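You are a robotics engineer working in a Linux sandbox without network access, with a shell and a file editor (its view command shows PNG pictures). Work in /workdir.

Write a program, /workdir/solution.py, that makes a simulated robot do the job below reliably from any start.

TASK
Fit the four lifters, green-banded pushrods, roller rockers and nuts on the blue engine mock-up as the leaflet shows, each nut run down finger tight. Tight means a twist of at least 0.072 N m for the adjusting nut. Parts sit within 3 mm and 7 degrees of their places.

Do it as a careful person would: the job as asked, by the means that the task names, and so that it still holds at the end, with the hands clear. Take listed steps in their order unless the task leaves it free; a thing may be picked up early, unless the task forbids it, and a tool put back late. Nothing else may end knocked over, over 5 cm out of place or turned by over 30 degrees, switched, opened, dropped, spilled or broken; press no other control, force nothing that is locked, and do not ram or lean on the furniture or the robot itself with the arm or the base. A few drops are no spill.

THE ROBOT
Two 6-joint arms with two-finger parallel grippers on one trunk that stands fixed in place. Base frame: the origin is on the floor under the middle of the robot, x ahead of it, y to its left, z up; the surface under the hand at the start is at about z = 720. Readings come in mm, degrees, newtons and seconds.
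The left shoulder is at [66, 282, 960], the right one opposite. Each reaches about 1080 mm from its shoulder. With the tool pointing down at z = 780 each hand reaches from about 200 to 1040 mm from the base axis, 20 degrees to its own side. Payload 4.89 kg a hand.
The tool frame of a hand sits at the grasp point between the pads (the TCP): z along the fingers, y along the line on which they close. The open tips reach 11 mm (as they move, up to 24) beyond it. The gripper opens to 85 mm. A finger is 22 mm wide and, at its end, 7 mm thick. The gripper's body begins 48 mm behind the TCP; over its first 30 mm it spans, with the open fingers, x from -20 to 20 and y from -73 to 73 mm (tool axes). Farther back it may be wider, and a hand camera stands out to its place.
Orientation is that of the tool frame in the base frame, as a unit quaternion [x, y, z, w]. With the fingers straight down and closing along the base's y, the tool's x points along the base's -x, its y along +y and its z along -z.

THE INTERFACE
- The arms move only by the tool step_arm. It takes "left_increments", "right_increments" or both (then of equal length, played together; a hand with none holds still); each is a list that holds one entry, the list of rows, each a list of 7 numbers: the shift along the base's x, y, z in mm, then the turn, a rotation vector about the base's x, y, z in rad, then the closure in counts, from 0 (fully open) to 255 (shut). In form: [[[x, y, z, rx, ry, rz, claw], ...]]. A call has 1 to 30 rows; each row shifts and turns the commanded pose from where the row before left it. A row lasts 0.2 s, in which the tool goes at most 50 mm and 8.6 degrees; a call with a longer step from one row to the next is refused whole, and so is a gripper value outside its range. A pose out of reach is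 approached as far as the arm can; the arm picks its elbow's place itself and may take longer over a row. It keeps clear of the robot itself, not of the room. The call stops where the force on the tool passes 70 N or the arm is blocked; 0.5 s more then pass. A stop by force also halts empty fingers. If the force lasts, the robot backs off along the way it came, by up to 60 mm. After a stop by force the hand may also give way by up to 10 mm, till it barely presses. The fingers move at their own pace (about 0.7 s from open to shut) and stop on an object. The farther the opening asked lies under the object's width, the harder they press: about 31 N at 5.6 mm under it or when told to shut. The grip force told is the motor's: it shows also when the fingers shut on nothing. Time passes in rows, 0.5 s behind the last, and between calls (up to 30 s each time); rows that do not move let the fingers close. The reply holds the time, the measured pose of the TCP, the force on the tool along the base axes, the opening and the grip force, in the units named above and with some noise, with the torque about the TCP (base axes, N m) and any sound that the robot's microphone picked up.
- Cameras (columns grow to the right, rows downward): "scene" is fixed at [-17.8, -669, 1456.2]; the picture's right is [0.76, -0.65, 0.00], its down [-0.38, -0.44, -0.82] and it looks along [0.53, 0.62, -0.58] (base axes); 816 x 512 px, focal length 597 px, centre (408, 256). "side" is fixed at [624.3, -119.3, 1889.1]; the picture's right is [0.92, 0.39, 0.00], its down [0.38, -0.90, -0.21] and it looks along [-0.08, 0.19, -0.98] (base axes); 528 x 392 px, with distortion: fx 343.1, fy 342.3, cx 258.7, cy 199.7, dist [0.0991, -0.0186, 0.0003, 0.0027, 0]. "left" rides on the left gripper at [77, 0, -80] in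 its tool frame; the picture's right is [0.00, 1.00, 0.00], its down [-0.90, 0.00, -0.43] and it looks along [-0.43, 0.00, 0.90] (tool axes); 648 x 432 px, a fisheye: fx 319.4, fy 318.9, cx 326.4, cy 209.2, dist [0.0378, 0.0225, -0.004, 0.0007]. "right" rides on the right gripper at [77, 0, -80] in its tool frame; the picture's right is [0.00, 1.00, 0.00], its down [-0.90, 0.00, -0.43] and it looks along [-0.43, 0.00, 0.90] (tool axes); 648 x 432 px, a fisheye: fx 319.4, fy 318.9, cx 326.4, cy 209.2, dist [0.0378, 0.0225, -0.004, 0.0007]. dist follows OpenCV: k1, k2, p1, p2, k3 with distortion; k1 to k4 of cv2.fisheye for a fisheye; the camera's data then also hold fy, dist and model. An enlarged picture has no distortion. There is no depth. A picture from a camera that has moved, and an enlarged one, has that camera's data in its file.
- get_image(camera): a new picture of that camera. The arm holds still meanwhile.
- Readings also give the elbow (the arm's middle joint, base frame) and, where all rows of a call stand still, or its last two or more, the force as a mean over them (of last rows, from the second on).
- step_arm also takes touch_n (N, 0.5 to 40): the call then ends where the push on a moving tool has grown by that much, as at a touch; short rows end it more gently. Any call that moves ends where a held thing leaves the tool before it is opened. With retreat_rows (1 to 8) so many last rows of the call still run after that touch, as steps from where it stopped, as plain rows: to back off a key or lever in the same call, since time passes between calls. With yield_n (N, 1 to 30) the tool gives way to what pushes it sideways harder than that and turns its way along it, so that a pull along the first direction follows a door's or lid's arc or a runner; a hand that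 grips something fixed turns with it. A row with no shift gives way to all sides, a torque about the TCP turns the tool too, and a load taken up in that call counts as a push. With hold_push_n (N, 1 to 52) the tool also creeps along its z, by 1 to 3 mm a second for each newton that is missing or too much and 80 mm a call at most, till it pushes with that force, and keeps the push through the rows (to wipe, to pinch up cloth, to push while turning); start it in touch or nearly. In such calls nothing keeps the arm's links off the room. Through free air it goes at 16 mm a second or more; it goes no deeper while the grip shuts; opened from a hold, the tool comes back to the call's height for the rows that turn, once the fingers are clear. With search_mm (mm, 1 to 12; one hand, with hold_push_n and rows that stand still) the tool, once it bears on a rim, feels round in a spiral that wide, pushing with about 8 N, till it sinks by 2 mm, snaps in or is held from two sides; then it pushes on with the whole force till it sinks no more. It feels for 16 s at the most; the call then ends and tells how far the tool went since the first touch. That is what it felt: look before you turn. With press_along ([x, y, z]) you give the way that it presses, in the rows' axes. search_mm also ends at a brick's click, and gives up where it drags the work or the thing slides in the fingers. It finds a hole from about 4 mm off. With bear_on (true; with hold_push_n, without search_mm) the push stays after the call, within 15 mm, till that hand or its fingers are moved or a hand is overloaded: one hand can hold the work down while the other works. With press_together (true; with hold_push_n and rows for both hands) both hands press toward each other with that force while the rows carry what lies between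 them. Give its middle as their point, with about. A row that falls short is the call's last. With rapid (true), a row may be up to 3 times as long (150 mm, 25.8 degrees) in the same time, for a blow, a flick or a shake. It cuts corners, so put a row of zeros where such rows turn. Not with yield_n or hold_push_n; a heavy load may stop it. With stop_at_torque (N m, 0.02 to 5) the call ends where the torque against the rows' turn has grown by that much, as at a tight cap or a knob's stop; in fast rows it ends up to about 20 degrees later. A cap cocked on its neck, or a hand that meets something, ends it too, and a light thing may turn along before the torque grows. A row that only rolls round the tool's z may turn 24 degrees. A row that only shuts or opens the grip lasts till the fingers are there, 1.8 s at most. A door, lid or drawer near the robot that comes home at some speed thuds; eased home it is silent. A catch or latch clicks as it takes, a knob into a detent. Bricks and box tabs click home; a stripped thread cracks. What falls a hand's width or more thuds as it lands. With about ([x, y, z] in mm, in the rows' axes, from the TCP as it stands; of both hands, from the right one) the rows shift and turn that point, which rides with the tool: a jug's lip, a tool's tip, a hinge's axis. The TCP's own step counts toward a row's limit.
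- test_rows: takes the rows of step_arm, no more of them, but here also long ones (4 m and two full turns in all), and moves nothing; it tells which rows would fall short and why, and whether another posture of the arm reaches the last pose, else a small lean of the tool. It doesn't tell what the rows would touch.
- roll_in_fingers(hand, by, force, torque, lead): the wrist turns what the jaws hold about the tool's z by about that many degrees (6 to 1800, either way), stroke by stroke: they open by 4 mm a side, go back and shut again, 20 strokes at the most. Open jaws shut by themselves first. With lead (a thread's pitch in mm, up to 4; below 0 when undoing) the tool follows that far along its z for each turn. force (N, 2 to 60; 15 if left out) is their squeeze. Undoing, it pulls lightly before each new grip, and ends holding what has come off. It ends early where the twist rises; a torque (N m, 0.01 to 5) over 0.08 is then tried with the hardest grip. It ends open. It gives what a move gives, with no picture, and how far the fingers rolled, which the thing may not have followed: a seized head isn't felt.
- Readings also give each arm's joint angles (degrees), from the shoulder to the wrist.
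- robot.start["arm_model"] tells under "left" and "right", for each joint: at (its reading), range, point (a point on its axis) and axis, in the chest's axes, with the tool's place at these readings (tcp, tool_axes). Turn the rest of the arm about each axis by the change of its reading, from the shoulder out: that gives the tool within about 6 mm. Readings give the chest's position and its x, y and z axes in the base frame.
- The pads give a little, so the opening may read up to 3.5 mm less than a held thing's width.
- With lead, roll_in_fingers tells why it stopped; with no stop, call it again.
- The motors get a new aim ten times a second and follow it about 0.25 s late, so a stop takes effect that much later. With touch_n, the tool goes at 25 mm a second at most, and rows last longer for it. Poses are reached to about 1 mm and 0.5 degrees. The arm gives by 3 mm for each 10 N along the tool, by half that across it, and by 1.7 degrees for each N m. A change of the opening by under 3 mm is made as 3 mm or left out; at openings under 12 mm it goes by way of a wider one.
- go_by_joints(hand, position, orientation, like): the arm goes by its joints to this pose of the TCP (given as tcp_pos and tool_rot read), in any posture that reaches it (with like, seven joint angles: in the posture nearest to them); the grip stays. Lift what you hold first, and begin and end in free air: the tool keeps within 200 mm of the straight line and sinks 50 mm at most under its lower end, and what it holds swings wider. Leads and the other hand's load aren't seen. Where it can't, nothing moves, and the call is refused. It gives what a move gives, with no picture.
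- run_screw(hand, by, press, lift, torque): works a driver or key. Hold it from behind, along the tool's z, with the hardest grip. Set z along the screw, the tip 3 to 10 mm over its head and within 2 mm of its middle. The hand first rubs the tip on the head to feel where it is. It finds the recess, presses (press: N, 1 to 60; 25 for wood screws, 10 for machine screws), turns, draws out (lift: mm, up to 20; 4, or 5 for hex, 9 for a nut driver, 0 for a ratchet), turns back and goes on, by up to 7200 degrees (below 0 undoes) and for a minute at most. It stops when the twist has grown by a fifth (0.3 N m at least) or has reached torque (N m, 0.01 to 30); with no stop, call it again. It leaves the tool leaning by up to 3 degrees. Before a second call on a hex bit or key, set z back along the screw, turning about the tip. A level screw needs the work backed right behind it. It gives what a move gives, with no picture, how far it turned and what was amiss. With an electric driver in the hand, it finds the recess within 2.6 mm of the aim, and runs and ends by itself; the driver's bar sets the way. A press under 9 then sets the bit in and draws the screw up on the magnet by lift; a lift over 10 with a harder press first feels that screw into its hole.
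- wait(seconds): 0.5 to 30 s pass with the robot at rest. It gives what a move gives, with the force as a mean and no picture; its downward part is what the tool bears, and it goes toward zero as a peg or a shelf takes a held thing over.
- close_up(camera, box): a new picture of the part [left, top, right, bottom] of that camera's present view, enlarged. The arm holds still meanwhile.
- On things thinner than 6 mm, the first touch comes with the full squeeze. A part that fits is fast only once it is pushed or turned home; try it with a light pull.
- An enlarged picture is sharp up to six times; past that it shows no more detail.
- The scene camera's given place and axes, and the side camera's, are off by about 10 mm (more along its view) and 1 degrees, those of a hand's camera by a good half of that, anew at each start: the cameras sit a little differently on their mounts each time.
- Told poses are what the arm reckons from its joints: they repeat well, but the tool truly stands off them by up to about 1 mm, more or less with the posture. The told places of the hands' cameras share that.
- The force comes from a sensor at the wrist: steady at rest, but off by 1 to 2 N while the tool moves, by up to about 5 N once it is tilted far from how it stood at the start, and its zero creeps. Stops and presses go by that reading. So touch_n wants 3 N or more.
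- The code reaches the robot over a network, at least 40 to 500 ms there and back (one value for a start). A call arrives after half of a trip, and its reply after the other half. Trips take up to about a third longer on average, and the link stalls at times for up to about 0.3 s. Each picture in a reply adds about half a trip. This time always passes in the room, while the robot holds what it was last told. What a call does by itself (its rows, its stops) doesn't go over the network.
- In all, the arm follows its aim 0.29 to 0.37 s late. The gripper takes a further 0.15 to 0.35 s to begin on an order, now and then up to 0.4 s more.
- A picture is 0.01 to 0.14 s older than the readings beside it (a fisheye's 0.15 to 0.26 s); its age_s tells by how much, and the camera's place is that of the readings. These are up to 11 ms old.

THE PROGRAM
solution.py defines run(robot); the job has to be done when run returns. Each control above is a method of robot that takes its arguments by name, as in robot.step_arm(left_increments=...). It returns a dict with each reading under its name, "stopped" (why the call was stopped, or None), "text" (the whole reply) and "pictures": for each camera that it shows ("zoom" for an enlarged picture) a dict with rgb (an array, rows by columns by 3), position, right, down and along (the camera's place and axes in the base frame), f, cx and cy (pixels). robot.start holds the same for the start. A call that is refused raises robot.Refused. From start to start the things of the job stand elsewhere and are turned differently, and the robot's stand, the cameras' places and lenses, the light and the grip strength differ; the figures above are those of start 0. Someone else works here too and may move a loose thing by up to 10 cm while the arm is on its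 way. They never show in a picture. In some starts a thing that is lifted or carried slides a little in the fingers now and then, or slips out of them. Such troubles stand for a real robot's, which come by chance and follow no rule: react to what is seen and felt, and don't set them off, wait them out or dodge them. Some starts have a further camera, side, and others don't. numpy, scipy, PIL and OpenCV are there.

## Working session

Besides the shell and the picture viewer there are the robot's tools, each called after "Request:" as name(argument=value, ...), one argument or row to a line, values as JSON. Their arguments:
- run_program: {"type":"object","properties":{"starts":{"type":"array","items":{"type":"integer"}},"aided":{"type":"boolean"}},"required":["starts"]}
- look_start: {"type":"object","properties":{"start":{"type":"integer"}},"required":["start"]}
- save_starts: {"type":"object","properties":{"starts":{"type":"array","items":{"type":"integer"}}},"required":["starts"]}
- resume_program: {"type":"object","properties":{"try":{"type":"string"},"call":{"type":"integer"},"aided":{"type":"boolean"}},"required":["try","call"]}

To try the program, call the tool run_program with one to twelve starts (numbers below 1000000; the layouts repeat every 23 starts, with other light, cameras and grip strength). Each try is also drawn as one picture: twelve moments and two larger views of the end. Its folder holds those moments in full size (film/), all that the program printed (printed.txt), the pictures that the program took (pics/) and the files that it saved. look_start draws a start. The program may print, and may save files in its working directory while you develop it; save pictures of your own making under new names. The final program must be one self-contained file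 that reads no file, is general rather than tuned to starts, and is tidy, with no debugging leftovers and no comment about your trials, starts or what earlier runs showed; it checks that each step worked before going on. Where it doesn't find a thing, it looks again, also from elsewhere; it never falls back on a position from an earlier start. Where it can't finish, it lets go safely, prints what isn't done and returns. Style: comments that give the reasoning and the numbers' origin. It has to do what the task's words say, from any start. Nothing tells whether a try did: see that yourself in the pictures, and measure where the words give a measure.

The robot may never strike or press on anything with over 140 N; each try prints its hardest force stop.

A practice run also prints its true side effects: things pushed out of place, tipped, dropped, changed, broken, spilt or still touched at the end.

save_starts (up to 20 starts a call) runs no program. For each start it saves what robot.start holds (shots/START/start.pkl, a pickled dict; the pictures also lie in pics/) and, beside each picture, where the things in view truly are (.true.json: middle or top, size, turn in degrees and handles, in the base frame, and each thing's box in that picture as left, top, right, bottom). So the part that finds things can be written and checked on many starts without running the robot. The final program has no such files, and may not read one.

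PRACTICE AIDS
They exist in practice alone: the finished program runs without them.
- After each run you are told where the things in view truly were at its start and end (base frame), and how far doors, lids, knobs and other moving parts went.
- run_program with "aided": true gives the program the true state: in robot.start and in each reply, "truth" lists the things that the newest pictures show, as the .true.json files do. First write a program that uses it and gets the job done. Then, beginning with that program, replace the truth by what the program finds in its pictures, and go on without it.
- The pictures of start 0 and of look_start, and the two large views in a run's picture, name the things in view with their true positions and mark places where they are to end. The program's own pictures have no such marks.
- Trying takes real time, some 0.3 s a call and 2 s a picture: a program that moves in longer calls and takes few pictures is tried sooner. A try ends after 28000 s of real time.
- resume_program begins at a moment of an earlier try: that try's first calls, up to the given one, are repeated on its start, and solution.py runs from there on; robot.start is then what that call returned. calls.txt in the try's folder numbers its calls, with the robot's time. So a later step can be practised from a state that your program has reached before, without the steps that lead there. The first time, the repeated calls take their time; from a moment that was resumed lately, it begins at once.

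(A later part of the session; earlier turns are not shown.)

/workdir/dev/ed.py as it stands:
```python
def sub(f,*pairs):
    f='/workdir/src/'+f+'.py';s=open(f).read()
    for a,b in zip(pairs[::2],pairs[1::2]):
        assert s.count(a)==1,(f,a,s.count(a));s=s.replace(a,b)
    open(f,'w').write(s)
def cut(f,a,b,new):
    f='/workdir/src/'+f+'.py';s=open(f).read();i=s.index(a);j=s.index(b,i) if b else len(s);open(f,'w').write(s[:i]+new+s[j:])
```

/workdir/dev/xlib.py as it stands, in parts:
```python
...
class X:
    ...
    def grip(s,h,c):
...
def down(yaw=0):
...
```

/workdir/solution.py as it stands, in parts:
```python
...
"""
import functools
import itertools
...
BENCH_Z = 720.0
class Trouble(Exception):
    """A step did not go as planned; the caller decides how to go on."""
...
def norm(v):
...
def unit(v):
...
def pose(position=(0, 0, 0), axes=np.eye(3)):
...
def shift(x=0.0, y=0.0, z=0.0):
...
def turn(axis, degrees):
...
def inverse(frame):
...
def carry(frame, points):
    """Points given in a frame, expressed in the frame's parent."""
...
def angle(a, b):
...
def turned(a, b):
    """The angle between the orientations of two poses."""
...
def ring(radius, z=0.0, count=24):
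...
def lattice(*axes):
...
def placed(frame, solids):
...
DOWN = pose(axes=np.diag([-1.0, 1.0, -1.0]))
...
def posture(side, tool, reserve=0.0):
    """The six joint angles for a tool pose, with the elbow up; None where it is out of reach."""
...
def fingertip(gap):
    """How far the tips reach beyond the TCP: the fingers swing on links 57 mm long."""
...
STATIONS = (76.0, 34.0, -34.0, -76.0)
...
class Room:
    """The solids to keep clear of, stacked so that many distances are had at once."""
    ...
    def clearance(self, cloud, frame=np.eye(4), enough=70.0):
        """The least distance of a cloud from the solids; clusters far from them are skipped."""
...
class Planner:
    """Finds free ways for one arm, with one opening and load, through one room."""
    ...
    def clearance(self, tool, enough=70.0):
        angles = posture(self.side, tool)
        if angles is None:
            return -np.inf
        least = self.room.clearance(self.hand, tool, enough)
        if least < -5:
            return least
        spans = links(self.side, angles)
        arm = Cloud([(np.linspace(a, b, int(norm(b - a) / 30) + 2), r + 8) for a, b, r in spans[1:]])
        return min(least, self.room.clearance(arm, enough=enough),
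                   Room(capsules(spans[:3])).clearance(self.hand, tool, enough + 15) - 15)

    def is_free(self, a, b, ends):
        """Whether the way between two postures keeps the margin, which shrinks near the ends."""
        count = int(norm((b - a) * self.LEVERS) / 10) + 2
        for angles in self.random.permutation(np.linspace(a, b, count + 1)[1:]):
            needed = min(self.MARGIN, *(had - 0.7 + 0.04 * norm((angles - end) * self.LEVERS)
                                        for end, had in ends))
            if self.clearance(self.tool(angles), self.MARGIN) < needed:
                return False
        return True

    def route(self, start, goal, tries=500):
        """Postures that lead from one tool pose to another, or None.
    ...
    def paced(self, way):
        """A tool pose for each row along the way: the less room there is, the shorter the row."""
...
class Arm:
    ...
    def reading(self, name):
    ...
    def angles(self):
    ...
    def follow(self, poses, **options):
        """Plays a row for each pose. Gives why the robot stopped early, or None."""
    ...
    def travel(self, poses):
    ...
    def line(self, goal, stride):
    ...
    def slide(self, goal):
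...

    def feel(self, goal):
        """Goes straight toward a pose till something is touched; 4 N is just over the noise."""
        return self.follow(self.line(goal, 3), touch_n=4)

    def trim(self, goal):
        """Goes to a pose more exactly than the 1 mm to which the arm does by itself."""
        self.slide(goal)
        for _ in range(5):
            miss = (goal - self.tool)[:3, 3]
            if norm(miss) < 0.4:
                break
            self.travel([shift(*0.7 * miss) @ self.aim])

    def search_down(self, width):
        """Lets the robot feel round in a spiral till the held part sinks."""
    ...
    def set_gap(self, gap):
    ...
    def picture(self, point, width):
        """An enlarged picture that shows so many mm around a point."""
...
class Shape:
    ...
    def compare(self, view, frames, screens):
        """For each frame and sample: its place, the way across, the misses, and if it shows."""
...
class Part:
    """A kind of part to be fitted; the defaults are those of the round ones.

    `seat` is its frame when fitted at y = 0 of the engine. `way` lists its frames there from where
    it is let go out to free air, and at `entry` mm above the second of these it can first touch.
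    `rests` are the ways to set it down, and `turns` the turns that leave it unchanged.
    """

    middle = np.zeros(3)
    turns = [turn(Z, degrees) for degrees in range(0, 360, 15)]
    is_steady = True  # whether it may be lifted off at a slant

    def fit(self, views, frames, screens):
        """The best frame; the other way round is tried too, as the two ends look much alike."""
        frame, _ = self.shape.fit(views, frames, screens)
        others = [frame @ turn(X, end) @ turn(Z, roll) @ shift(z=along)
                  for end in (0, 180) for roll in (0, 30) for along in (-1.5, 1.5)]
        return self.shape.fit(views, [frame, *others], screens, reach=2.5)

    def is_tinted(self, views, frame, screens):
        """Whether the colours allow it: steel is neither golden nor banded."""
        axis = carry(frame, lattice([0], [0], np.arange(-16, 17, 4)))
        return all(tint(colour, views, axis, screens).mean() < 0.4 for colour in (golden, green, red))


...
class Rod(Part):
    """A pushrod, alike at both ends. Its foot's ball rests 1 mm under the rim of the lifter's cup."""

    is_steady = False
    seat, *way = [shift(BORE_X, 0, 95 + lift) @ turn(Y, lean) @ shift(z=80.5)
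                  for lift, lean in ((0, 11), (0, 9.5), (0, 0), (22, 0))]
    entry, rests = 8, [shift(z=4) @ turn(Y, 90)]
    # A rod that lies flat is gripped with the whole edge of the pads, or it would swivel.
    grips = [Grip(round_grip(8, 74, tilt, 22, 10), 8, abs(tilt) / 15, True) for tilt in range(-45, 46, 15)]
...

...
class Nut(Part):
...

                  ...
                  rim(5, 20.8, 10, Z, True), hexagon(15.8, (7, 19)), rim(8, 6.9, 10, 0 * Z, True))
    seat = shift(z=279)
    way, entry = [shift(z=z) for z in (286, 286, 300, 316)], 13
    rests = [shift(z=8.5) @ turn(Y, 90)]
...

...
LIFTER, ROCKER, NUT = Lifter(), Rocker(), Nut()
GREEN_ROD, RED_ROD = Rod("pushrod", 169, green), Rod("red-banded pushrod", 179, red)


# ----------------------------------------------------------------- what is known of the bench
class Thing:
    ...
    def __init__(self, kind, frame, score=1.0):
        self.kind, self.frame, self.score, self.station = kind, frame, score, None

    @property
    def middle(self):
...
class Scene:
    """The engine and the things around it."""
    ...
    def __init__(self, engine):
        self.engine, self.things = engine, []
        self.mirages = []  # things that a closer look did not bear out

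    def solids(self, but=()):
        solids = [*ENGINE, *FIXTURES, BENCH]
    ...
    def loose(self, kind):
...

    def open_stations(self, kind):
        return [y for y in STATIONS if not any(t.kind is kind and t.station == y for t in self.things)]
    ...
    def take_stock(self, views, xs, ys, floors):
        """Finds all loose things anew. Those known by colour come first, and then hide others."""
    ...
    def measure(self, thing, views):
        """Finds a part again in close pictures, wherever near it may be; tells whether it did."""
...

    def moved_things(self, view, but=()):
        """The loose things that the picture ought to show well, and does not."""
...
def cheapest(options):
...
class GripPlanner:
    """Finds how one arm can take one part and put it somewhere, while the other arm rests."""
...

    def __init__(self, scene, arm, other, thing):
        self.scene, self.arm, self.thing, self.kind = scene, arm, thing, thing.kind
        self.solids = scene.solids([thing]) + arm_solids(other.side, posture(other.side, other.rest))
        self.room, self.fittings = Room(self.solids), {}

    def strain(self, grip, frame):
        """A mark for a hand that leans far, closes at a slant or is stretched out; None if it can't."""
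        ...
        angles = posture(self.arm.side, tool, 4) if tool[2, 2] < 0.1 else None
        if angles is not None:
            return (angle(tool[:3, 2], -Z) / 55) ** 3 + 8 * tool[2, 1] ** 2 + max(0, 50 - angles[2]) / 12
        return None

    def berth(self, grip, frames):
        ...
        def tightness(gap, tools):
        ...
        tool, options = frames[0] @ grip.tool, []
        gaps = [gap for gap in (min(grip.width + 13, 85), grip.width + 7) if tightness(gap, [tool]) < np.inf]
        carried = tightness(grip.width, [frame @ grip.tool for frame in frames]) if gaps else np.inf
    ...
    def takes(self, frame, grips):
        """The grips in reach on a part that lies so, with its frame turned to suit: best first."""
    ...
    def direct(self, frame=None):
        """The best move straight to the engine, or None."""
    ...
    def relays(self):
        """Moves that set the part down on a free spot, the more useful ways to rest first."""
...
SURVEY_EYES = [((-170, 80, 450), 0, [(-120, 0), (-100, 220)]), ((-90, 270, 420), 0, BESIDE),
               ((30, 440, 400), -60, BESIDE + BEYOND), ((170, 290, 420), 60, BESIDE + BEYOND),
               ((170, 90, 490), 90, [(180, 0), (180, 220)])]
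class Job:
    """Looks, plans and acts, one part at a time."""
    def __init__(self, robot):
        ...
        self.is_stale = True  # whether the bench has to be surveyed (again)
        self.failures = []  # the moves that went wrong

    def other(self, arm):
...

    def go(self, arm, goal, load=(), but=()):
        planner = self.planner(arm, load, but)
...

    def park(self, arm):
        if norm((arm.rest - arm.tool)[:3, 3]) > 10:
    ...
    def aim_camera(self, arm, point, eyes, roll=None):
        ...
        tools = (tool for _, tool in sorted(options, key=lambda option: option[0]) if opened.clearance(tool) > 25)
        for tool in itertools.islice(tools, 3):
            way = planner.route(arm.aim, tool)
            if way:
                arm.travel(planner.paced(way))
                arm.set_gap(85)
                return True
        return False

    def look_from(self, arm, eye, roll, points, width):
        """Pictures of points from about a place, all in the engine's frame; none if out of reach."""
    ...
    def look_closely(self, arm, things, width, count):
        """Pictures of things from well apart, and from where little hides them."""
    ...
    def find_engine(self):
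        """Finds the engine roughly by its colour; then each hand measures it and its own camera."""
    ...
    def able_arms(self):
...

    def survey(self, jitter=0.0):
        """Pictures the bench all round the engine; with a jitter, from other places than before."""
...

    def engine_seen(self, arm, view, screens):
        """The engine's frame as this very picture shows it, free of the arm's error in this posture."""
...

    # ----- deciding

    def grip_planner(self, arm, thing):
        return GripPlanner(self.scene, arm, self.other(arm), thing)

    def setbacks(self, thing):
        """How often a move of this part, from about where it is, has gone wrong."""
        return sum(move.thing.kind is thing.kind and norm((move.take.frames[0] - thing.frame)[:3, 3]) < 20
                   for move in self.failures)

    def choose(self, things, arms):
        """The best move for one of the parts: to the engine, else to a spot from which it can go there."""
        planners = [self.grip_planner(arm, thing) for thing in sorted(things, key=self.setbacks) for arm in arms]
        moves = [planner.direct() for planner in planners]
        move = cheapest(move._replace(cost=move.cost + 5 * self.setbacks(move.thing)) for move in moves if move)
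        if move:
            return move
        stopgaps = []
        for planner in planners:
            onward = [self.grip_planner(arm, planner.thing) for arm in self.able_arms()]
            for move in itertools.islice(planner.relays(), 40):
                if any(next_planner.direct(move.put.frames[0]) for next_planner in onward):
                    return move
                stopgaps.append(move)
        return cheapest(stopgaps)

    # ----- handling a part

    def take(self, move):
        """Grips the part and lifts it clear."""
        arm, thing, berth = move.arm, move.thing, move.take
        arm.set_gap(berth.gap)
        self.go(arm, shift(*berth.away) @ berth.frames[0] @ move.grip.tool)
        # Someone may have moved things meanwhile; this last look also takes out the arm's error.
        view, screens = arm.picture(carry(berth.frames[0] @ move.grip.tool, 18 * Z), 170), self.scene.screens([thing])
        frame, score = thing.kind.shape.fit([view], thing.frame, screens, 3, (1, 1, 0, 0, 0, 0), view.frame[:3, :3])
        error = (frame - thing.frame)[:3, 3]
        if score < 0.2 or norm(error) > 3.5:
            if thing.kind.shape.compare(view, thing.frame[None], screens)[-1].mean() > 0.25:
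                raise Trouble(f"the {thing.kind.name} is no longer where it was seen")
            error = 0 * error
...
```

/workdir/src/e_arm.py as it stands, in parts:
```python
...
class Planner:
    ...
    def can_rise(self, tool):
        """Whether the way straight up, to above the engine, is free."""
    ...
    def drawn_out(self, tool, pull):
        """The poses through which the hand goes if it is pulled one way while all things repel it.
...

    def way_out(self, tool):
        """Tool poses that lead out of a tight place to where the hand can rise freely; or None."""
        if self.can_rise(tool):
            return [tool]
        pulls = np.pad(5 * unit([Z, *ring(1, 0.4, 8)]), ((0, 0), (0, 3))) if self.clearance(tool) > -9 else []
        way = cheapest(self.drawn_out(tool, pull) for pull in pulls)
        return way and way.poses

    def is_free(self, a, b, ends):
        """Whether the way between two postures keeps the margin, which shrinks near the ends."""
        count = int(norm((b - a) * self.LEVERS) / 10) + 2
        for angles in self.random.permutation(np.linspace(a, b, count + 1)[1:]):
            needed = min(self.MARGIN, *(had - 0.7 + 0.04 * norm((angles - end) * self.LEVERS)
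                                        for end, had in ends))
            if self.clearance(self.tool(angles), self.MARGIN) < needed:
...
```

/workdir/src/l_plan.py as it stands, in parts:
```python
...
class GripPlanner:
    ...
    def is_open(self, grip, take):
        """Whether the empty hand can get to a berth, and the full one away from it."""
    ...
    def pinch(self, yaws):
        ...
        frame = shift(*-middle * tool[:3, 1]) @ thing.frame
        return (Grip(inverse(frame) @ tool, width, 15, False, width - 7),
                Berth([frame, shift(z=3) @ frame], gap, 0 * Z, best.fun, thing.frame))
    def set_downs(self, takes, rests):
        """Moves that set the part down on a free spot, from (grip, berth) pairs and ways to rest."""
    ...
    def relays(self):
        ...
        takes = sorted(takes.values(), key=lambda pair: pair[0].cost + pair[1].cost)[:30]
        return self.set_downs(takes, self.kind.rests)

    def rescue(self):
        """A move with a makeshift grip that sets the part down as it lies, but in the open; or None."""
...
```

```bash
cd /workdir && python - <<'E'
exec(open('dev/ed.py').read())
cut('e_arm','    def way_out(self, tool):','    def is_free','''    def way_out(self, tool):
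        """Tool poses that lead from a tight place to one with the full margin; or None."""
        poses = [tool]
        if not self.can_rise(tool):
            pulls = np.pad(5 * unit([Z, *ring(1, 0.4, 8)]), ((0, 0), (0, 3)))
            way = self.clearance(tool) > -9 and cheapest(self.drawn_out(tool, pull) for pull in pulls)
            if not way:
                return None
            poses = way.poses
        while -9 < self.clearance(poses[-1]) < self.MARGIN and poses[-1][2, 3] < BENCH_Z + 290:
            poses.append(shift(z=4) @ poses[-1])
        return poses

''')
cut('e_arm','    def feel(self, goal):','    def trim','''    def feel(self, goal, force=4):
        """Goes straight toward a pose till something is touched; 4 N is just over the noise."""
        return self.follow(self.line(goal, 3), touch_n=force)

    def creep(self, poses, force):
        if self.follow(poses, touch_n=force):
            raise Trouble(f"the {self.side} hand touched something in a narrow place")

''')
sub('l_plan','def __init__(self, scene, arm, other, thing):','def __init__(self, scene, arm, other, thing, failed):',
'''        self.room, self.fittings = Room(self.solids), {}
''','''        self.room, self.fittings = Room(self.solids), {}
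        self.failed = failed  # tool poses at which something went wrong
''',
'''        if angles is not None:
            return (angle(tool[:3, 2], -Z) / 55) ** 3 + 8 * tool[2, 1] ** 2 + max(0, 50 - angles[2]) / 12
        return None
''','''        if angles is None:
            return None
        repeats = sum(norm((tool - failed)[:3, 3]) < 12 and turned(tool, failed) < 20 for failed in self.failed)
        return (angle(tool[:3, 2], -Z) / 55) ** 3 + 8 * tool[2, 1] ** 2 + max(0, 50 - angles[2]) / 12 + 4 * repeats
''','''gaps = [gap for gap in (min(grip.width + 13, 85), grip.width + 7) if tightness(gap, [tool]) < np.inf]''',
'''gaps = list(itertools.takewhile(lambda gap: tightness(gap, [tool]) < np.inf,
                                        (min(grip.width + extra, 85) for extra in (5, 8, 13))))''')
cut('m_job','    def go(self','    def park','''    def go(self, arm, goal, load=(), but=(), midway=None):
        """Takes the hand to a pose, by feel where it is tight. `midway` is called shortly before."""
        planner = self.planner(arm, load, but)
        out, back = (planner.way_out(tool) or [tool] for tool in (arm.aim, goal))
        way = planner.route(out[-1], back[-1])
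        if way is None:
            raise Trouble(f"there is no free way for the {arm.side} arm")
        arm.creep(out[1:], 12)
        poses = planner.paced(way)
        if midway:
            count = max([k + 1 for k, tool in enumerate(poses) if tool[2, 3] > BENCH_Z + 235], default=0)
            arm.travel(poses[:count])
            midway()
            poses = poses[count:]
        arm.travel(poses)
        arm.creep(back[-2::-1], 6)

''')
sub('m_job','''        for tool in itertools.islice(tools, 3):
            way = planner.route(arm.aim, tool)
            if way:
                arm.travel(planner.paced(way))
                arm.set_gap(85)
                return True
        return False
''','''        for tool in itertools.islice(tools, 3):
            with contextlib.suppress(Trouble):
                self.go(arm, tool)
                arm.set_gap(85)
                return True
        return False
''','''        self.failures = []  # the moves that went wrong
''','''        self.setbacks = []  # (arm, place) of each part that an arm did not get on with
        self.failed = []  # the tool poses of the grips and releases that went wrong
''')
sub('a_geometry','import functools','import contextlib\nimport functools')
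cut('m_job','    def survey(self','    def engine_seen','''    def survey(self):
        """Pictures the bench all round the engine; while something is missing, also from elsewhere."""
        views = []
        for jitter in (0, 45):
            for sign, (eye, roll, patches) in itertools.product((1, -1), SURVEY_EYES):
                eye = np.multiply(eye, (1, sign, 1)) + Planner.random.normal(0, jitter, 3) * (1, 1, 0)
                for arm in self.able_arms()[::sign]:
                    pictures = self.look_from(arm, eye, sign * roll, [(x, sign * y, 0) for x, y in patches], 330)
                    views += pictures
                    if pictures:
                        break
            self.scene.take_stock(views, (-200, 330), (-560, 560), Scene.FLOORS)
            if self.scene.is_complete():
                break
        self.is_stale = False

    def glance(self, arm, thing):
        """Makes sure that nothing round a part has been moved since the survey."""
        moved = self.scene.moved_thing(arm.picture(thing.middle, 450))
        if moved:
            raise Trouble(f"a {moved.kind.name} is no longer where it was seen")

''')
cut('m_job','    # ----- deciding',None,'''    # ----- deciding

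    def grip_planner(self, arm, thing):
        return GripPlanner(self.scene, arm, self.other(arm), thing, self.failed)

    def easiest(self, things):
        """The arm and the part that promise least trouble."""
        def effort(pair):
            arm, thing = pair
            move = self.grip_planner(arm, thing).direct()
            setbacks = sum(used is arm and norm(place - thing.middle) < 20 for used, place in self.setbacks)
            return (move.cost if move else 25 + norm(thing.middle - arm.rest[:3, 3]) / 100) + 12 * setbacks

        return min(itertools.product(self.able_arms(), things), key=effort)

    def choose(self, arm, thing):
        """The best move: to the engine, else to a spot from which it can go there, else into the open."""
        planner, stopgaps = self.grip_planner(arm, thing), []
        move = planner.direct()
        if move:
            return move
        onward = [planner] + [self.grip_planner(other, thing) for other in self.able_arms() if other is not arm]
        for move in itertools.islice(planner.relays(), 40):
            if any(next_planner.direct(move.put.frames[0]) for next_planner in onward):
                return move
            stopgaps.append(move)
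        return cheapest(stopgaps) or planner.rescue()

    # ----- handling a part

    def take(self, move):
        """Grips the part and lifts it clear; gives its frame in the tool's."""
        arm, thing, berth, name = move.arm, move.thing, move.take, move.thing.kind.name
        grasp, *_, lifted = [frame @ move.grip.tool for frame in berth.frames]
        arm.set_gap(berth.gap)
        self.go(arm, shift(*berth.away) @ grasp, midway=lambda: self.glance(arm, thing))
        # A last look shows if it is still there, and takes out the arm's error in this posture.
        view, screens = arm.picture(carry(grasp, 18 * Z), 170), self.scene.screens([thing])
        frame, score = thing.kind.shape.fit([view], thing.frame, screens, 3, (1, 1, 0, 0, 0, 0), view.frame[:3, :3])
        error = (frame - thing.frame)[:3, 3]
        if score < 0.2 or norm(error) > 3.5:
            if thing.kind.shape.compare(view, thing.frame[None], screens)[-1].sum() > 20:
                raise Trouble(f"the {name} is no longer where it was seen")
            error = 0 * error
        trim = shift(*error[:2], max(error[2], -0.5))
        if arm.feel(shift(*berth.away / 8) @ trim @ grasp):
            raise Trouble(f"the fingers met something on the way to the {name}")
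        if arm.feel(trim @ grasp):
            arm.slide(shift(*berth.away / 40) @ arm.aim)
        arm.set_gap(0)
        gap = arm.gap
        if gap < 5 or abs(gap - move.grip.width + 1) > move.grip.slack:  # the pads give a little
            arm.set_gap(berth.gap)
            raise Trouble(f"the fingers shut to {gap:.1f} mm, which is not on the {name}")
        self.holding, held = move, inverse(arm.tool) @ shift(*error) @ berth.frames[0]
        arm.creep(arm.line(lifted @ inverse(grasp) @ arm.aim, 4), 15)
        return held

    def check_hold(self, move):
        if move.arm.gap < 5:
            raise Trouble(f"the {move.thing.kind.name} has slipped out of the fingers")

    def in_hand(self, move, held):
        """The part's frame in the tool's, and a picture: it may have slid or swivelled between the pads."""
        arm, kind, nominal = move.arm, move.thing.kind, inverse(move.grip.tool)

        def squared(frame):  # the pads centre the part and set it square to them
            axis = int(abs(nominal[1, 2]) < 0.5) + 1
            was, now = (np.degrees(np.arctan2(f[0, axis], f[2, axis])) for f in (nominal, frame))
            return pose((frame[0, 3], nominal[1, 3], frame[2, 3]), (turn(Y, now - was) @ nominal)[:3, :3])

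        self.check_hold(move)
        held, pads = squared(held), shift(z=fingertip(move.grip.width) - 6)
        view = arm.picture(carry(arm.tool, 15 * Z + held[:3, 3] / 2), kind.field)
        guesses = [arm.tool @ pads @ shift(x, 0, z) @ turn(Y, swivel) @ inverse(pads) @ held @ about
                   for x, z, swivel in lattice([0, -4, 4], [0, -4, 4], [0, -8, 8]) for about in kind.turns[:3:2]]
        frame, score = kind.shape.fit([view], guesses, (), 3, (1, 1, 1, 0.01, 1, 0.01), arm.tool[:3, :3])
        return squared(inverse(arm.tool) @ frame) if score > 0.35 else held, view

    def bring(self, move, held):
        """Carries the part to where its way in begins."""
        load = placed(held, move.thing.kind.solids)
        self.go(move.arm, move.put.frames[-1] @ move.grip.tool, load, [move.thing])
        self.check_hold(move)

    def leave(self, move):
        """Lets go and draws the hand back."""
        move.arm.set_gap(max(move.put.gap, move.arm.gap + 5))
        self.holding = None
        move.arm.creep(move.arm.line(shift(*move.put.away) @ move.arm.aim, 4), 12)

    def set_down(self, move, held):
        self.bring(move, held)
        tool = move.put.frames[0] @ inverse(held)
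        if move.arm.feel(shift(z=-4) @ tool):
            move.arm.slide(shift(z=0.5) @ move.arm.aim)
        move.thing.frame = move.arm.tool @ held
        self.leave(move)

    def insert(self, move, held):
        """Lowers the part into its place by feel, and lets go only once it is down."""
        arm, thing, kind = move.arm, move.thing, move.thing.kind
        self.bring(move, held)
        for _ in range(4):
            held, view = self.in_hand(move, held)
            screens = self.scene.screens([thing]) + placed(arm.tool @ held, kind.solids)
            error = self.engine_seen(arm, view, screens) @ inverse(arm.engine)
            release, down, *_, above = [error @ frame @ inverse(held) for frame in move.put.frames]
            arm.creep(arm.line(above, 3), 8)
            arm.trim(shift(z=kind.entry) @ down)
            arm.feel(shift(z=-2 - (arm.aim - down)[2, 3]) @ arm.aim)
            self.check_hold(move)
            if (arm.tool - down)[2, 3] > 3 and kind is not GREEN_ROD:
                arm.search_down(5)
                self.check_hold(move)
            if (arm.tool - down)[2, 3] < 3:
                if kind is GREEN_ROD:
                    arm.travel(arm.line(shift(z=0.5) @ release @ inverse(down) @ arm.aim, 4))
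                thing.frame = self.scene.engine @ shift(y=move.station) @ kind.seat
                self.leave(move)
                return
            arm.slide(shift(z=(above - arm.aim)[2, 3]) @ arm.aim)
        raise Trouble(f"the {kind.name} did not go down into its place")

    def tighten(self, arm, nut):
        """Runs a nut down from straight above until the twist rises, and tries that twist again."""
        top, planner = arm.engine @ shift(y=nut.station) @ NUT.seat, self.planner(arm, but=[nut])
        # The tips end 2 mm up the hexagon, and so stay 4 mm above the rocker at the end.
        tools = [top @ turn(Z, yaw) @ DOWN @ shift(z=-9 - fingertip(17)) for yaw in range(0, 360, 30)]
        tools = [tool for tool in tools if all(posture(arm.side, tool @ turn(Z, d)) is not None for d in (-70, 0, 70))]
        if not tools:
            raise Trouble("the nut is out of reach from above")
        tool = shift(z=nut.frame[2, 3] - top[2, 3]) @ min(tools, key=lambda tool: abs(posture(arm.side, tool)[5]))
        self.park(self.other(arm))
        self.go(arm, shift(z=35) @ tool)
        arm.set_gap(27)
        error = self.engine_seen(arm, arm.picture(top[:3, 3], 170), self.scene.screens()) @ inverse(arm.engine)
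        arm.trim(shift(z=16) @ error @ tool)
        if arm.feel(shift(z=-16) @ arm.aim):
            raise Trouble("the fingers met something beside the nut")
        for _ in range(6):
            # 0.12 N m is well over the 0.072 asked for, yet no more than fingers give.
            stopped = arm.roll(by=1200, force=15, torque=0.12, lead=1.06)
            if "twist" in (stopped or "") and arm.reply["fingers rolled"] < 60:
                nut.is_tight = True
                break
        nut.frame = self.scene.engine @ shift(y=nut.station, z=-NUT.run) @ NUT.seat
        arm.slide(shift(z=40) @ arm.aim)
        if not nut.is_tight:
            raise Trouble("the nut did not come tight")

    def inspect(self, arm, things):
        """Looks whether parts sit in their places on the engine; one that does not counts as loose."""
        views = self.look_closely(arm, things, 260, 3)
        for thing in things:
            self.scene.check_seat(thing, views, arm.engine)
        if any(thing.station is None for thing in things):
            raise Trouble("a part does not sit in its place")

    # ----- the steps of the leaflet

    def fit(self, arm, thing):
        """Fits a part, if need be by way of a better place to take it from."""
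        for _ in range(4):
            if not self.scene.measure(thing, self.look_closely(arm, [thing], thing.kind.field, 3)):
                self.scene.mirages.append(thing)
                raise Trouble(f"no {thing.kind.name} is where one was seen")
            self.glance(arm, thing)
            self.setbacks.append((arm, thing.middle))
            move = self.choose(arm, thing)
            if not move:
                return
            self.failed += [berth.frames[0] @ move.grip.tool for berth in (move.take, move.put)]
            held = self.take(move)
            (self.set_down if move.station is None else self.insert)(move, held)
            del self.failed[-2:], self.setbacks[-1]  # it went well
            if move.station is not None:
                self.inspect(arm, [thing])
                return
            arm, _ = self.easiest([thing])

    def advance(self, kind):
        """Does the next thing that a step needs."""
        if self.is_stale:
            self.survey()
        slack = [nut for nut in self.scene.fitted(NUT) if not nut.is_tight]
        if slack:
            arm = min(self.able_arms(), key=lambda arm: norm(slack[0].middle - arm.rest[:3, 3]))
            self.tighten(arm, slack[0])
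            self.inspect(arm, slack[:1])
        elif self.scene.loose(kind):
            self.fit(*self.easiest(self.scene.loose(kind)))
        else:
            raise Trouble(f"no more {kind.name}s are to be seen")

    def recover(self):
        """Puts back what a hand still holds. After that, nothing is taken to be where it was."""
        move, self.is_stale = self.holding, True
        if move and move.arm.gap > 5:
            with contextlib.suppress(Trouble):
                self.set_down(move._replace(put=move.take), inverse(move.grip.tool))
        if self.holding:
            move.arm.set_gap(move.arm.gap + 6)
            self.scene.things.remove(move.thing)
            self.holding = None

    def assemble(self):
        self.find_engine()
        for _ in range(45):
            kind = next((kind for kind in STEPS if self.scene.lacking(kind)), None)
            if kind is None:
                return
            try:
                self.advance(kind)
            except Trouble as trouble:
                print(f"Trying again, as {trouble}.")
                self.recover()


def run(robot):
    job = Job(robot)
    try:
        job.assemble()
    except Trouble as trouble:
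        print(f"Not done: {trouble}.")
    for arm in job.arms:
        job.park(arm)
''')
cut('k_scene','    def moved_things',None,'''    def moved_thing(self, view):
        """A loose thing that the picture ought to show well, and does not; or None."""
        for thing in self.things:
            if thing.station is None and all(norm(thing.middle - place) > 6 for place in self.doubted):
                _, _, distance, _, shown = thing.kind.shape.compare(view, thing.frame[None], self.screens([thing]))
                if shown.sum() > 30 and np.mean(distance[shown] < 2.5) < 0.4:
                    self.doubted.append(thing.middle)
                    return thing
        return None

    def check_seat(self, thing, views, engine):
        """Measures a part on the engine; it gets its station if it is inside the task's limits."""
        kind, station = thing.kind, min(STATIONS, key=lambda y: norm(carry(engine, y * Y) - thing.middle))
        seat, screens = engine @ shift(y=station) @ kind.seat, self.screens([thing])
        guesses = [shift(z=-drop) @ seat @ about for drop in np.arange(0, kind.run + 1, 3.5) for about in kind.turns[:4]]
        frame, score = kind.shape.fit(views, guesses, screens, 3)
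        miss = (frame - seat)[:3, 3]
        thing.is_tight &= miss[2] < 2.5 - kind.run
        miss[2] -= np.clip(miss[2], -kind.run, 0)
        lean = angle(frame[:3, 2], seat[:3, 2]) if len(kind.turns) > 1 else turned(frame, seat)
        thing.station = station if score > 0.3 and norm(miss) < 2.8 and lean < 6.5 else None
        if score > 0.3:
            thing.frame = frame
''')
sub('k_scene','''self.station = kind, frame, score, None
''','''self.station = kind, frame, score, None
        self.is_tight = False
''','''did not bear out
''','''did not bear out
        self.doubted = []  # where things seemed to be gone; if the survey finds them there, they stay
''','''    def open_stations''','''    def fitted(self, kind):
        return [thing for thing in self.things if thing.kind is kind and thing.station is not None]

    def lacking(self, kind):
        return len(STATIONS) - sum(thing.is_tight or kind is not NUT for thing in self.fitted(kind))

    def is_complete(self):
        """Whether all is accounted for: sixteen parts, two red-banded rods and three boards."""
        return len(self.things) >= 21

    def open_stations''')
sub('j_things','''    is_steady = True  # whether it may be lifted off at a slant
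''','''    is_steady = True  # whether it may be lifted off at a slant
    field = 150  # how wide a close picture of it is
    run = 0  # how far it is screwed down from its seat
''','''    is_steady = False
''','''    is_steady, field = False, 230
''','''    seat = shift(z=279)
''','''    seat, run = shift(z=286), 7
''','''179, red)
''','''179, red)
STEPS = (LIFTER, GREEN_ROD, ROCKER, NUT)
''')
sub('l_plan','''        return self.set_downs(takes, self.kind.rests)''','''        if not any(self.is_open(*take) for take in takes[:3]):
            return []
        return (move for move in self.set_downs(takes, self.kind.rests) if self.is_open(move.grip, move.take))''','width, 15, False, width - 7)','width, 15, False, 85)')
E
cat > dev/hook.py <<'E'


import pickle as _pk,time as _tm,traceback as _tb
np.set_printoptions(precision=1,suppress=True,linewidth=200)
_G=dict(job=None,pics=0,truth=[],views=[],ev=[],fit=None)
def _v(x,n=1): return ','.join(f'{a:.{n}f}' for a in np.ravel(x))
def _six(F,n=1): return _v(np.r_[F[:3,3],np.degrees(Rotation.from_matrix(F[:3,:3]).as_rotvec())],n)
def _e(p): return _v(carry(inverse(_G['job'].scene.engine),p),0)
def _log(*a):
    j=_G['job'];t=max(x.reply['clock'] for x in j.arms)
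    open('log.txt','a').write(f"{t:.0f} p{_G['pics']} "+' '.join(map(str,a))+'\n')
def _snap(tag,**k):
    j=_G['job']
    _G['ev'].append(dict(tag=tag,pics=_G['pics'],E=j.scene.engine,things=[(t.kind.name,t.frame,t.score,t.station) for t in j.scene.things],arms=[(a.engine,a.mount,a.aim,a.gap) for a in j.arms],truth=_G['truth'],**k))
    _pk.dump(dict(ev=_G['ev'],views=_G['views']),open('ev.pkl','wb'))
def _tr(kind,F):
    c=[t for t in _G['truth'] if kind.name in t['name']];m=carry(F,kind.middle)
    if not c: return ''
    t=min(c,key=lambda t:norm(m-t['centre']));return f"[err {_v(m-t['centre'])} tilt {angle(F[:3,2],Z):.0f}/{t['tilt']:.0f}]"
def _wrap(cls,name,after=None,before=None):
    f=getattr(cls,name)
    def g(*a,**k):
        b=before and before(*a,**k)
        r=f(*a,**k)
        if after: after(r,*a,**k)
        return r
    setattr(cls,name,g)
def _pic(v,arm,*a):
    _G['pics']+=1;_G['views'].append(dict(v.__dict__,rgb=None,fingers=(arm.tool,arm.gap),cache={}))
_wrap(Arm,'picture',_pic)
_wrap(Shape,'fit',lambda r,*a,**k:_G.update(fit=r))
_wrap(Job,'__init__',lambda r,j,*a:_G.update(job=j))
_wrap(Job,'find_engine',lambda r,j:_log('engine',*[_six(a.engine,2) for a in j.able_arms()]))
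_wrap(Scene,'take_stock',lambda r,s,V,*a:(_snap('stock',n=len(V)),_log('stock',len(s.things),*[f'{t.kind.name[:3]}{t.score*100:.0f}'+(f'({_e(t.middle)})' if t.score<.5 else '') for t in s.things if t.station is None])))
_wrap(Scene,'measure',lambda r,s,t,V:_log('measure',t.kind.name,r,len(V),f'{t.score:.2f}',_e(t.middle),_tr(t.kind,t.frame)),lambda s,t,V:_snap('measure',i=s.things.index(t),n=len(V)))
def _ch(m,j,arm,t):
    _snap('choose',i=j.scene.things.index(t),arm=arm.side)
    _log('choose',arm.side,m and f"st {m.station} cost {m.cost:.1f} w {m.grip.width} gaps {m.take.gap} {m.put.gap} grip {_six(m.grip.tool,0)} lean {angle((m.take.frames[0]@m.grip.tool)[:3,2],-Z):.0f}>{angle((m.put.frames[0]@m.grip.tool)[:3,2],-Z):.0f}"+(' PINCH' if m.grip.slack>9 else ''),f"{_tm.process_time():.0f}cpu")
_wrap(Job,'choose',_ch)
_wrap(Job,'take',lambda h,j,m:_log('took gap',m.arm.gap,f"sc {_G['fit'][1]:.2f}",'trim',_v((_G['fit'][0]-m.thing.frame)[:3,3]),'dev',_v((h@m.grip.tool)[:3,3])))
_wrap(Job,'in_hand',lambda r,j,m,h:(_snap('in_hand',held=h,grip=tuple(m.grip),kind=m.thing.kind.name,fit=_G['fit']),_log('in_hand',f"{_G['fit'][1]:.2f}",'slid',_v((r[0]-h)[:3,3]),f'{turned(r[0],h):.1f}','y',_v((inverse(m.arm.tool)@_G['fit'][0]-r[0])[1,3]),_tr(m.thing.kind,m.arm.tool@r[0]))))
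_wrap(Job,'engine_seen',lambda r,j,arm,*a:_log('eng',f"{_G['fit'][1]:.2f}",_v((_G['fit'][0]-arm.engine)[:3,3])))
_wrap(Scene,'check_seat',lambda r,s,t,V,E:(_snap('seat',i=s.things.index(t),n=len(V),fit=_G['fit']),_log('seat',t.kind.name,t.station,f"{_G['fit'][1]:.2f}",_six(inverse(E)@_G['fit'][0]),t.is_tight or '',_tr(t.kind,_G['fit'][0]))))
def _fol(r,arm,poses,**k):
    if r: _log(' stop',arm.side[0],k.get('touch_n',''),r[:42],'short',_v((arm.tool-poses[-1])[:3,3]),'at',_e(arm.tool[:3,3]),'F',_v(arm.reading('ft_force'),0))
_wrap(Arm,'follow',_fol)
_wrap(Arm,'roll',lambda r,arm,**k:_log(' roll',(r or '')[:22],arm.reply.get('fingers rolled'),f'z {arm.tool[2,3]:.1f}'))
_adv=Job.advance
def _advance(j,*a):
    try: return _adv(j,*a)
    except Trouble as t:
        _log('TROUBLE',t);_snap('trouble');_G['n']=_G.get('n',0)+1
        if _G['n']>=_MAX: raise KeyboardInterrupt
        raise
Job.advance=_advance
_run=run
class _R:
    def __init__(s,r): s._r=r
    def __getattr__(s,n): return getattr(s._r,n)
    def close_up(s,**k):
        r=s._r.close_up(**k);_G['truth']=r.get('truth',[]);return r
def run(robot):
    global print
    _p=print;print=lambda *a:'again' in a[0] or _log('PRINT',*a)
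    try: _run(_R(robot))
    except KeyboardInterrupt: pass
    except Exception: _log('CRASH',_tb.format_exc()[-900:]);_p('CRASH')
    s=_G['job'].scene;_snap('end');_p([s.lacking(k) for k in STEPS],_G.get('n',0))
E
cat > dev/mk.sh <<'E'
#!/bin/bash
cd /workdir; (cat src/*.py dev/hook.py; echo "_MAX=${1:-6}") > solution.py; python -c "exec(open('solution.py').read())" && python -m pyflakes solution.py 2>/dev/null | head
E
chmod +x dev/mk.sh; dev/mk.sh 3; grep -rh "rolled" runs/01[01]*/printed.txt | cut -c1-200 | head -3;  tail -n +15 tmp/c1.log; tail -n +16 tmp/c2.log
```

```text
11 | lifter | [197  81  25] | lD16 | rP-2.8 w20 g55 c6.6 way104/5.5 25s
22 | rocker | [ 216 -196   19] | lP3.8 w25 g80 c2.7 way24/2.7 29s | rP-3.9 w30 g60 c8.5 way20/7.4 28s
```

Request:
run_program(
  starts=[0],
  aided=true,
)

```text
start 0: the program ran to its end; ended at 2090 s after 810 calls; force stops 0; side effects: vt arm2 is still touched; picture: runs/019_start0/film.png
truly, at the start (base frame, mm): solid lifter middle [396.0, 212.0, 731.0], turned -102.0 degrees; green-banded pushrod middle [620.0, 316.0, 809.0], turned -93.0 degrees; roller rocker middle [611.0, -148.0, 741.0], turned 92.0 degrees; solid lifter middle [362.0, 354.0, 745.0], turned 62.0 degrees; green-banded pushrod middle [615.0, 220.0, 809.0], turned -93.0 degrees; roller rocker middle [480.0, -376.0, 739.0], turned 15.0 degrees; solid lifter middle [586.0, 353.0, 745.0], turned 37.0 degrees; green-banded pushrod middle [685.0, 313.0, 809.0], turned -93.0 degrees; roller rocker middle [706.0, -55.0, 739.0], turned 163.0 degrees; solid lifter middle [439.0, 310.0, 745.0], turned -71.0 degrees; green-banded pushrod middle [682.0, 265.0, 809.0], turned -93.0 degrees; roller rocker middle [713.0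, -161.0, 739.0], turned 137.0 degrees; adjusting nut middle [382.0, -144.0, 728.0], turned -13.0 degrees; adjusting nut middle [697.0, -304.0, 728.0], turned -57.0 degrees; adjusting nut middle [416.0, -310.0, 740.0], turned -107.0 degrees; adjusting nut middle [650.0, -342.0, 728.0], turned -44.0 degrees
truly, at the end (base frame, mm): solid lifter middle [465.0, -56.0, 791.0], turned 102.0 degrees; green-banded pushrod middle [480.0, -56.0, 894.0], turned -165.0 degrees; roller rocker middle [520.0, 96.0, 981.0], turned -180.0 degrees; solid lifter middle [465.0, 96.0, 791.0], turned -13.0 degrees; green-banded pushrod middle [480.0, -14.0, 894.0], turned -91.0 degrees; roller rocker middle [520.0, -13.0, 981.0], turned 179.0 degrees; solid lifter middle [465.0, -14.0, 791.0], turned 157.0 degrees; green-banded pushrod middle [481.0, 96.0, 894.0], turned -104.0 degrees; roller rocker middle [520.0, 54.0, 1027.0], turned -179.0 degrees; solid lifter middle [465.0, 54.0, 791.0], turned -54.0 degrees; green-banded pushrod middle [481.0, 54.0, 894.0], turned -105.0 degrees; roller rocker middle [520.0, -56.0, 981.0], turned -180.0 degrees; adjusting nut middle [382.0, -144.0, 728.0], turned -13.0 degrees; adjusting nut middle [697.0, -304.0, 728.0], turned -57.0 degrees; adjusting nut middle [416.0, -310.0, 740.0], turned -107.0 degrees; adjusting nut middle [650.0, -342.0, 728.0], turned -44.0 degrees
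[0, 0, 1, 4] 3
```

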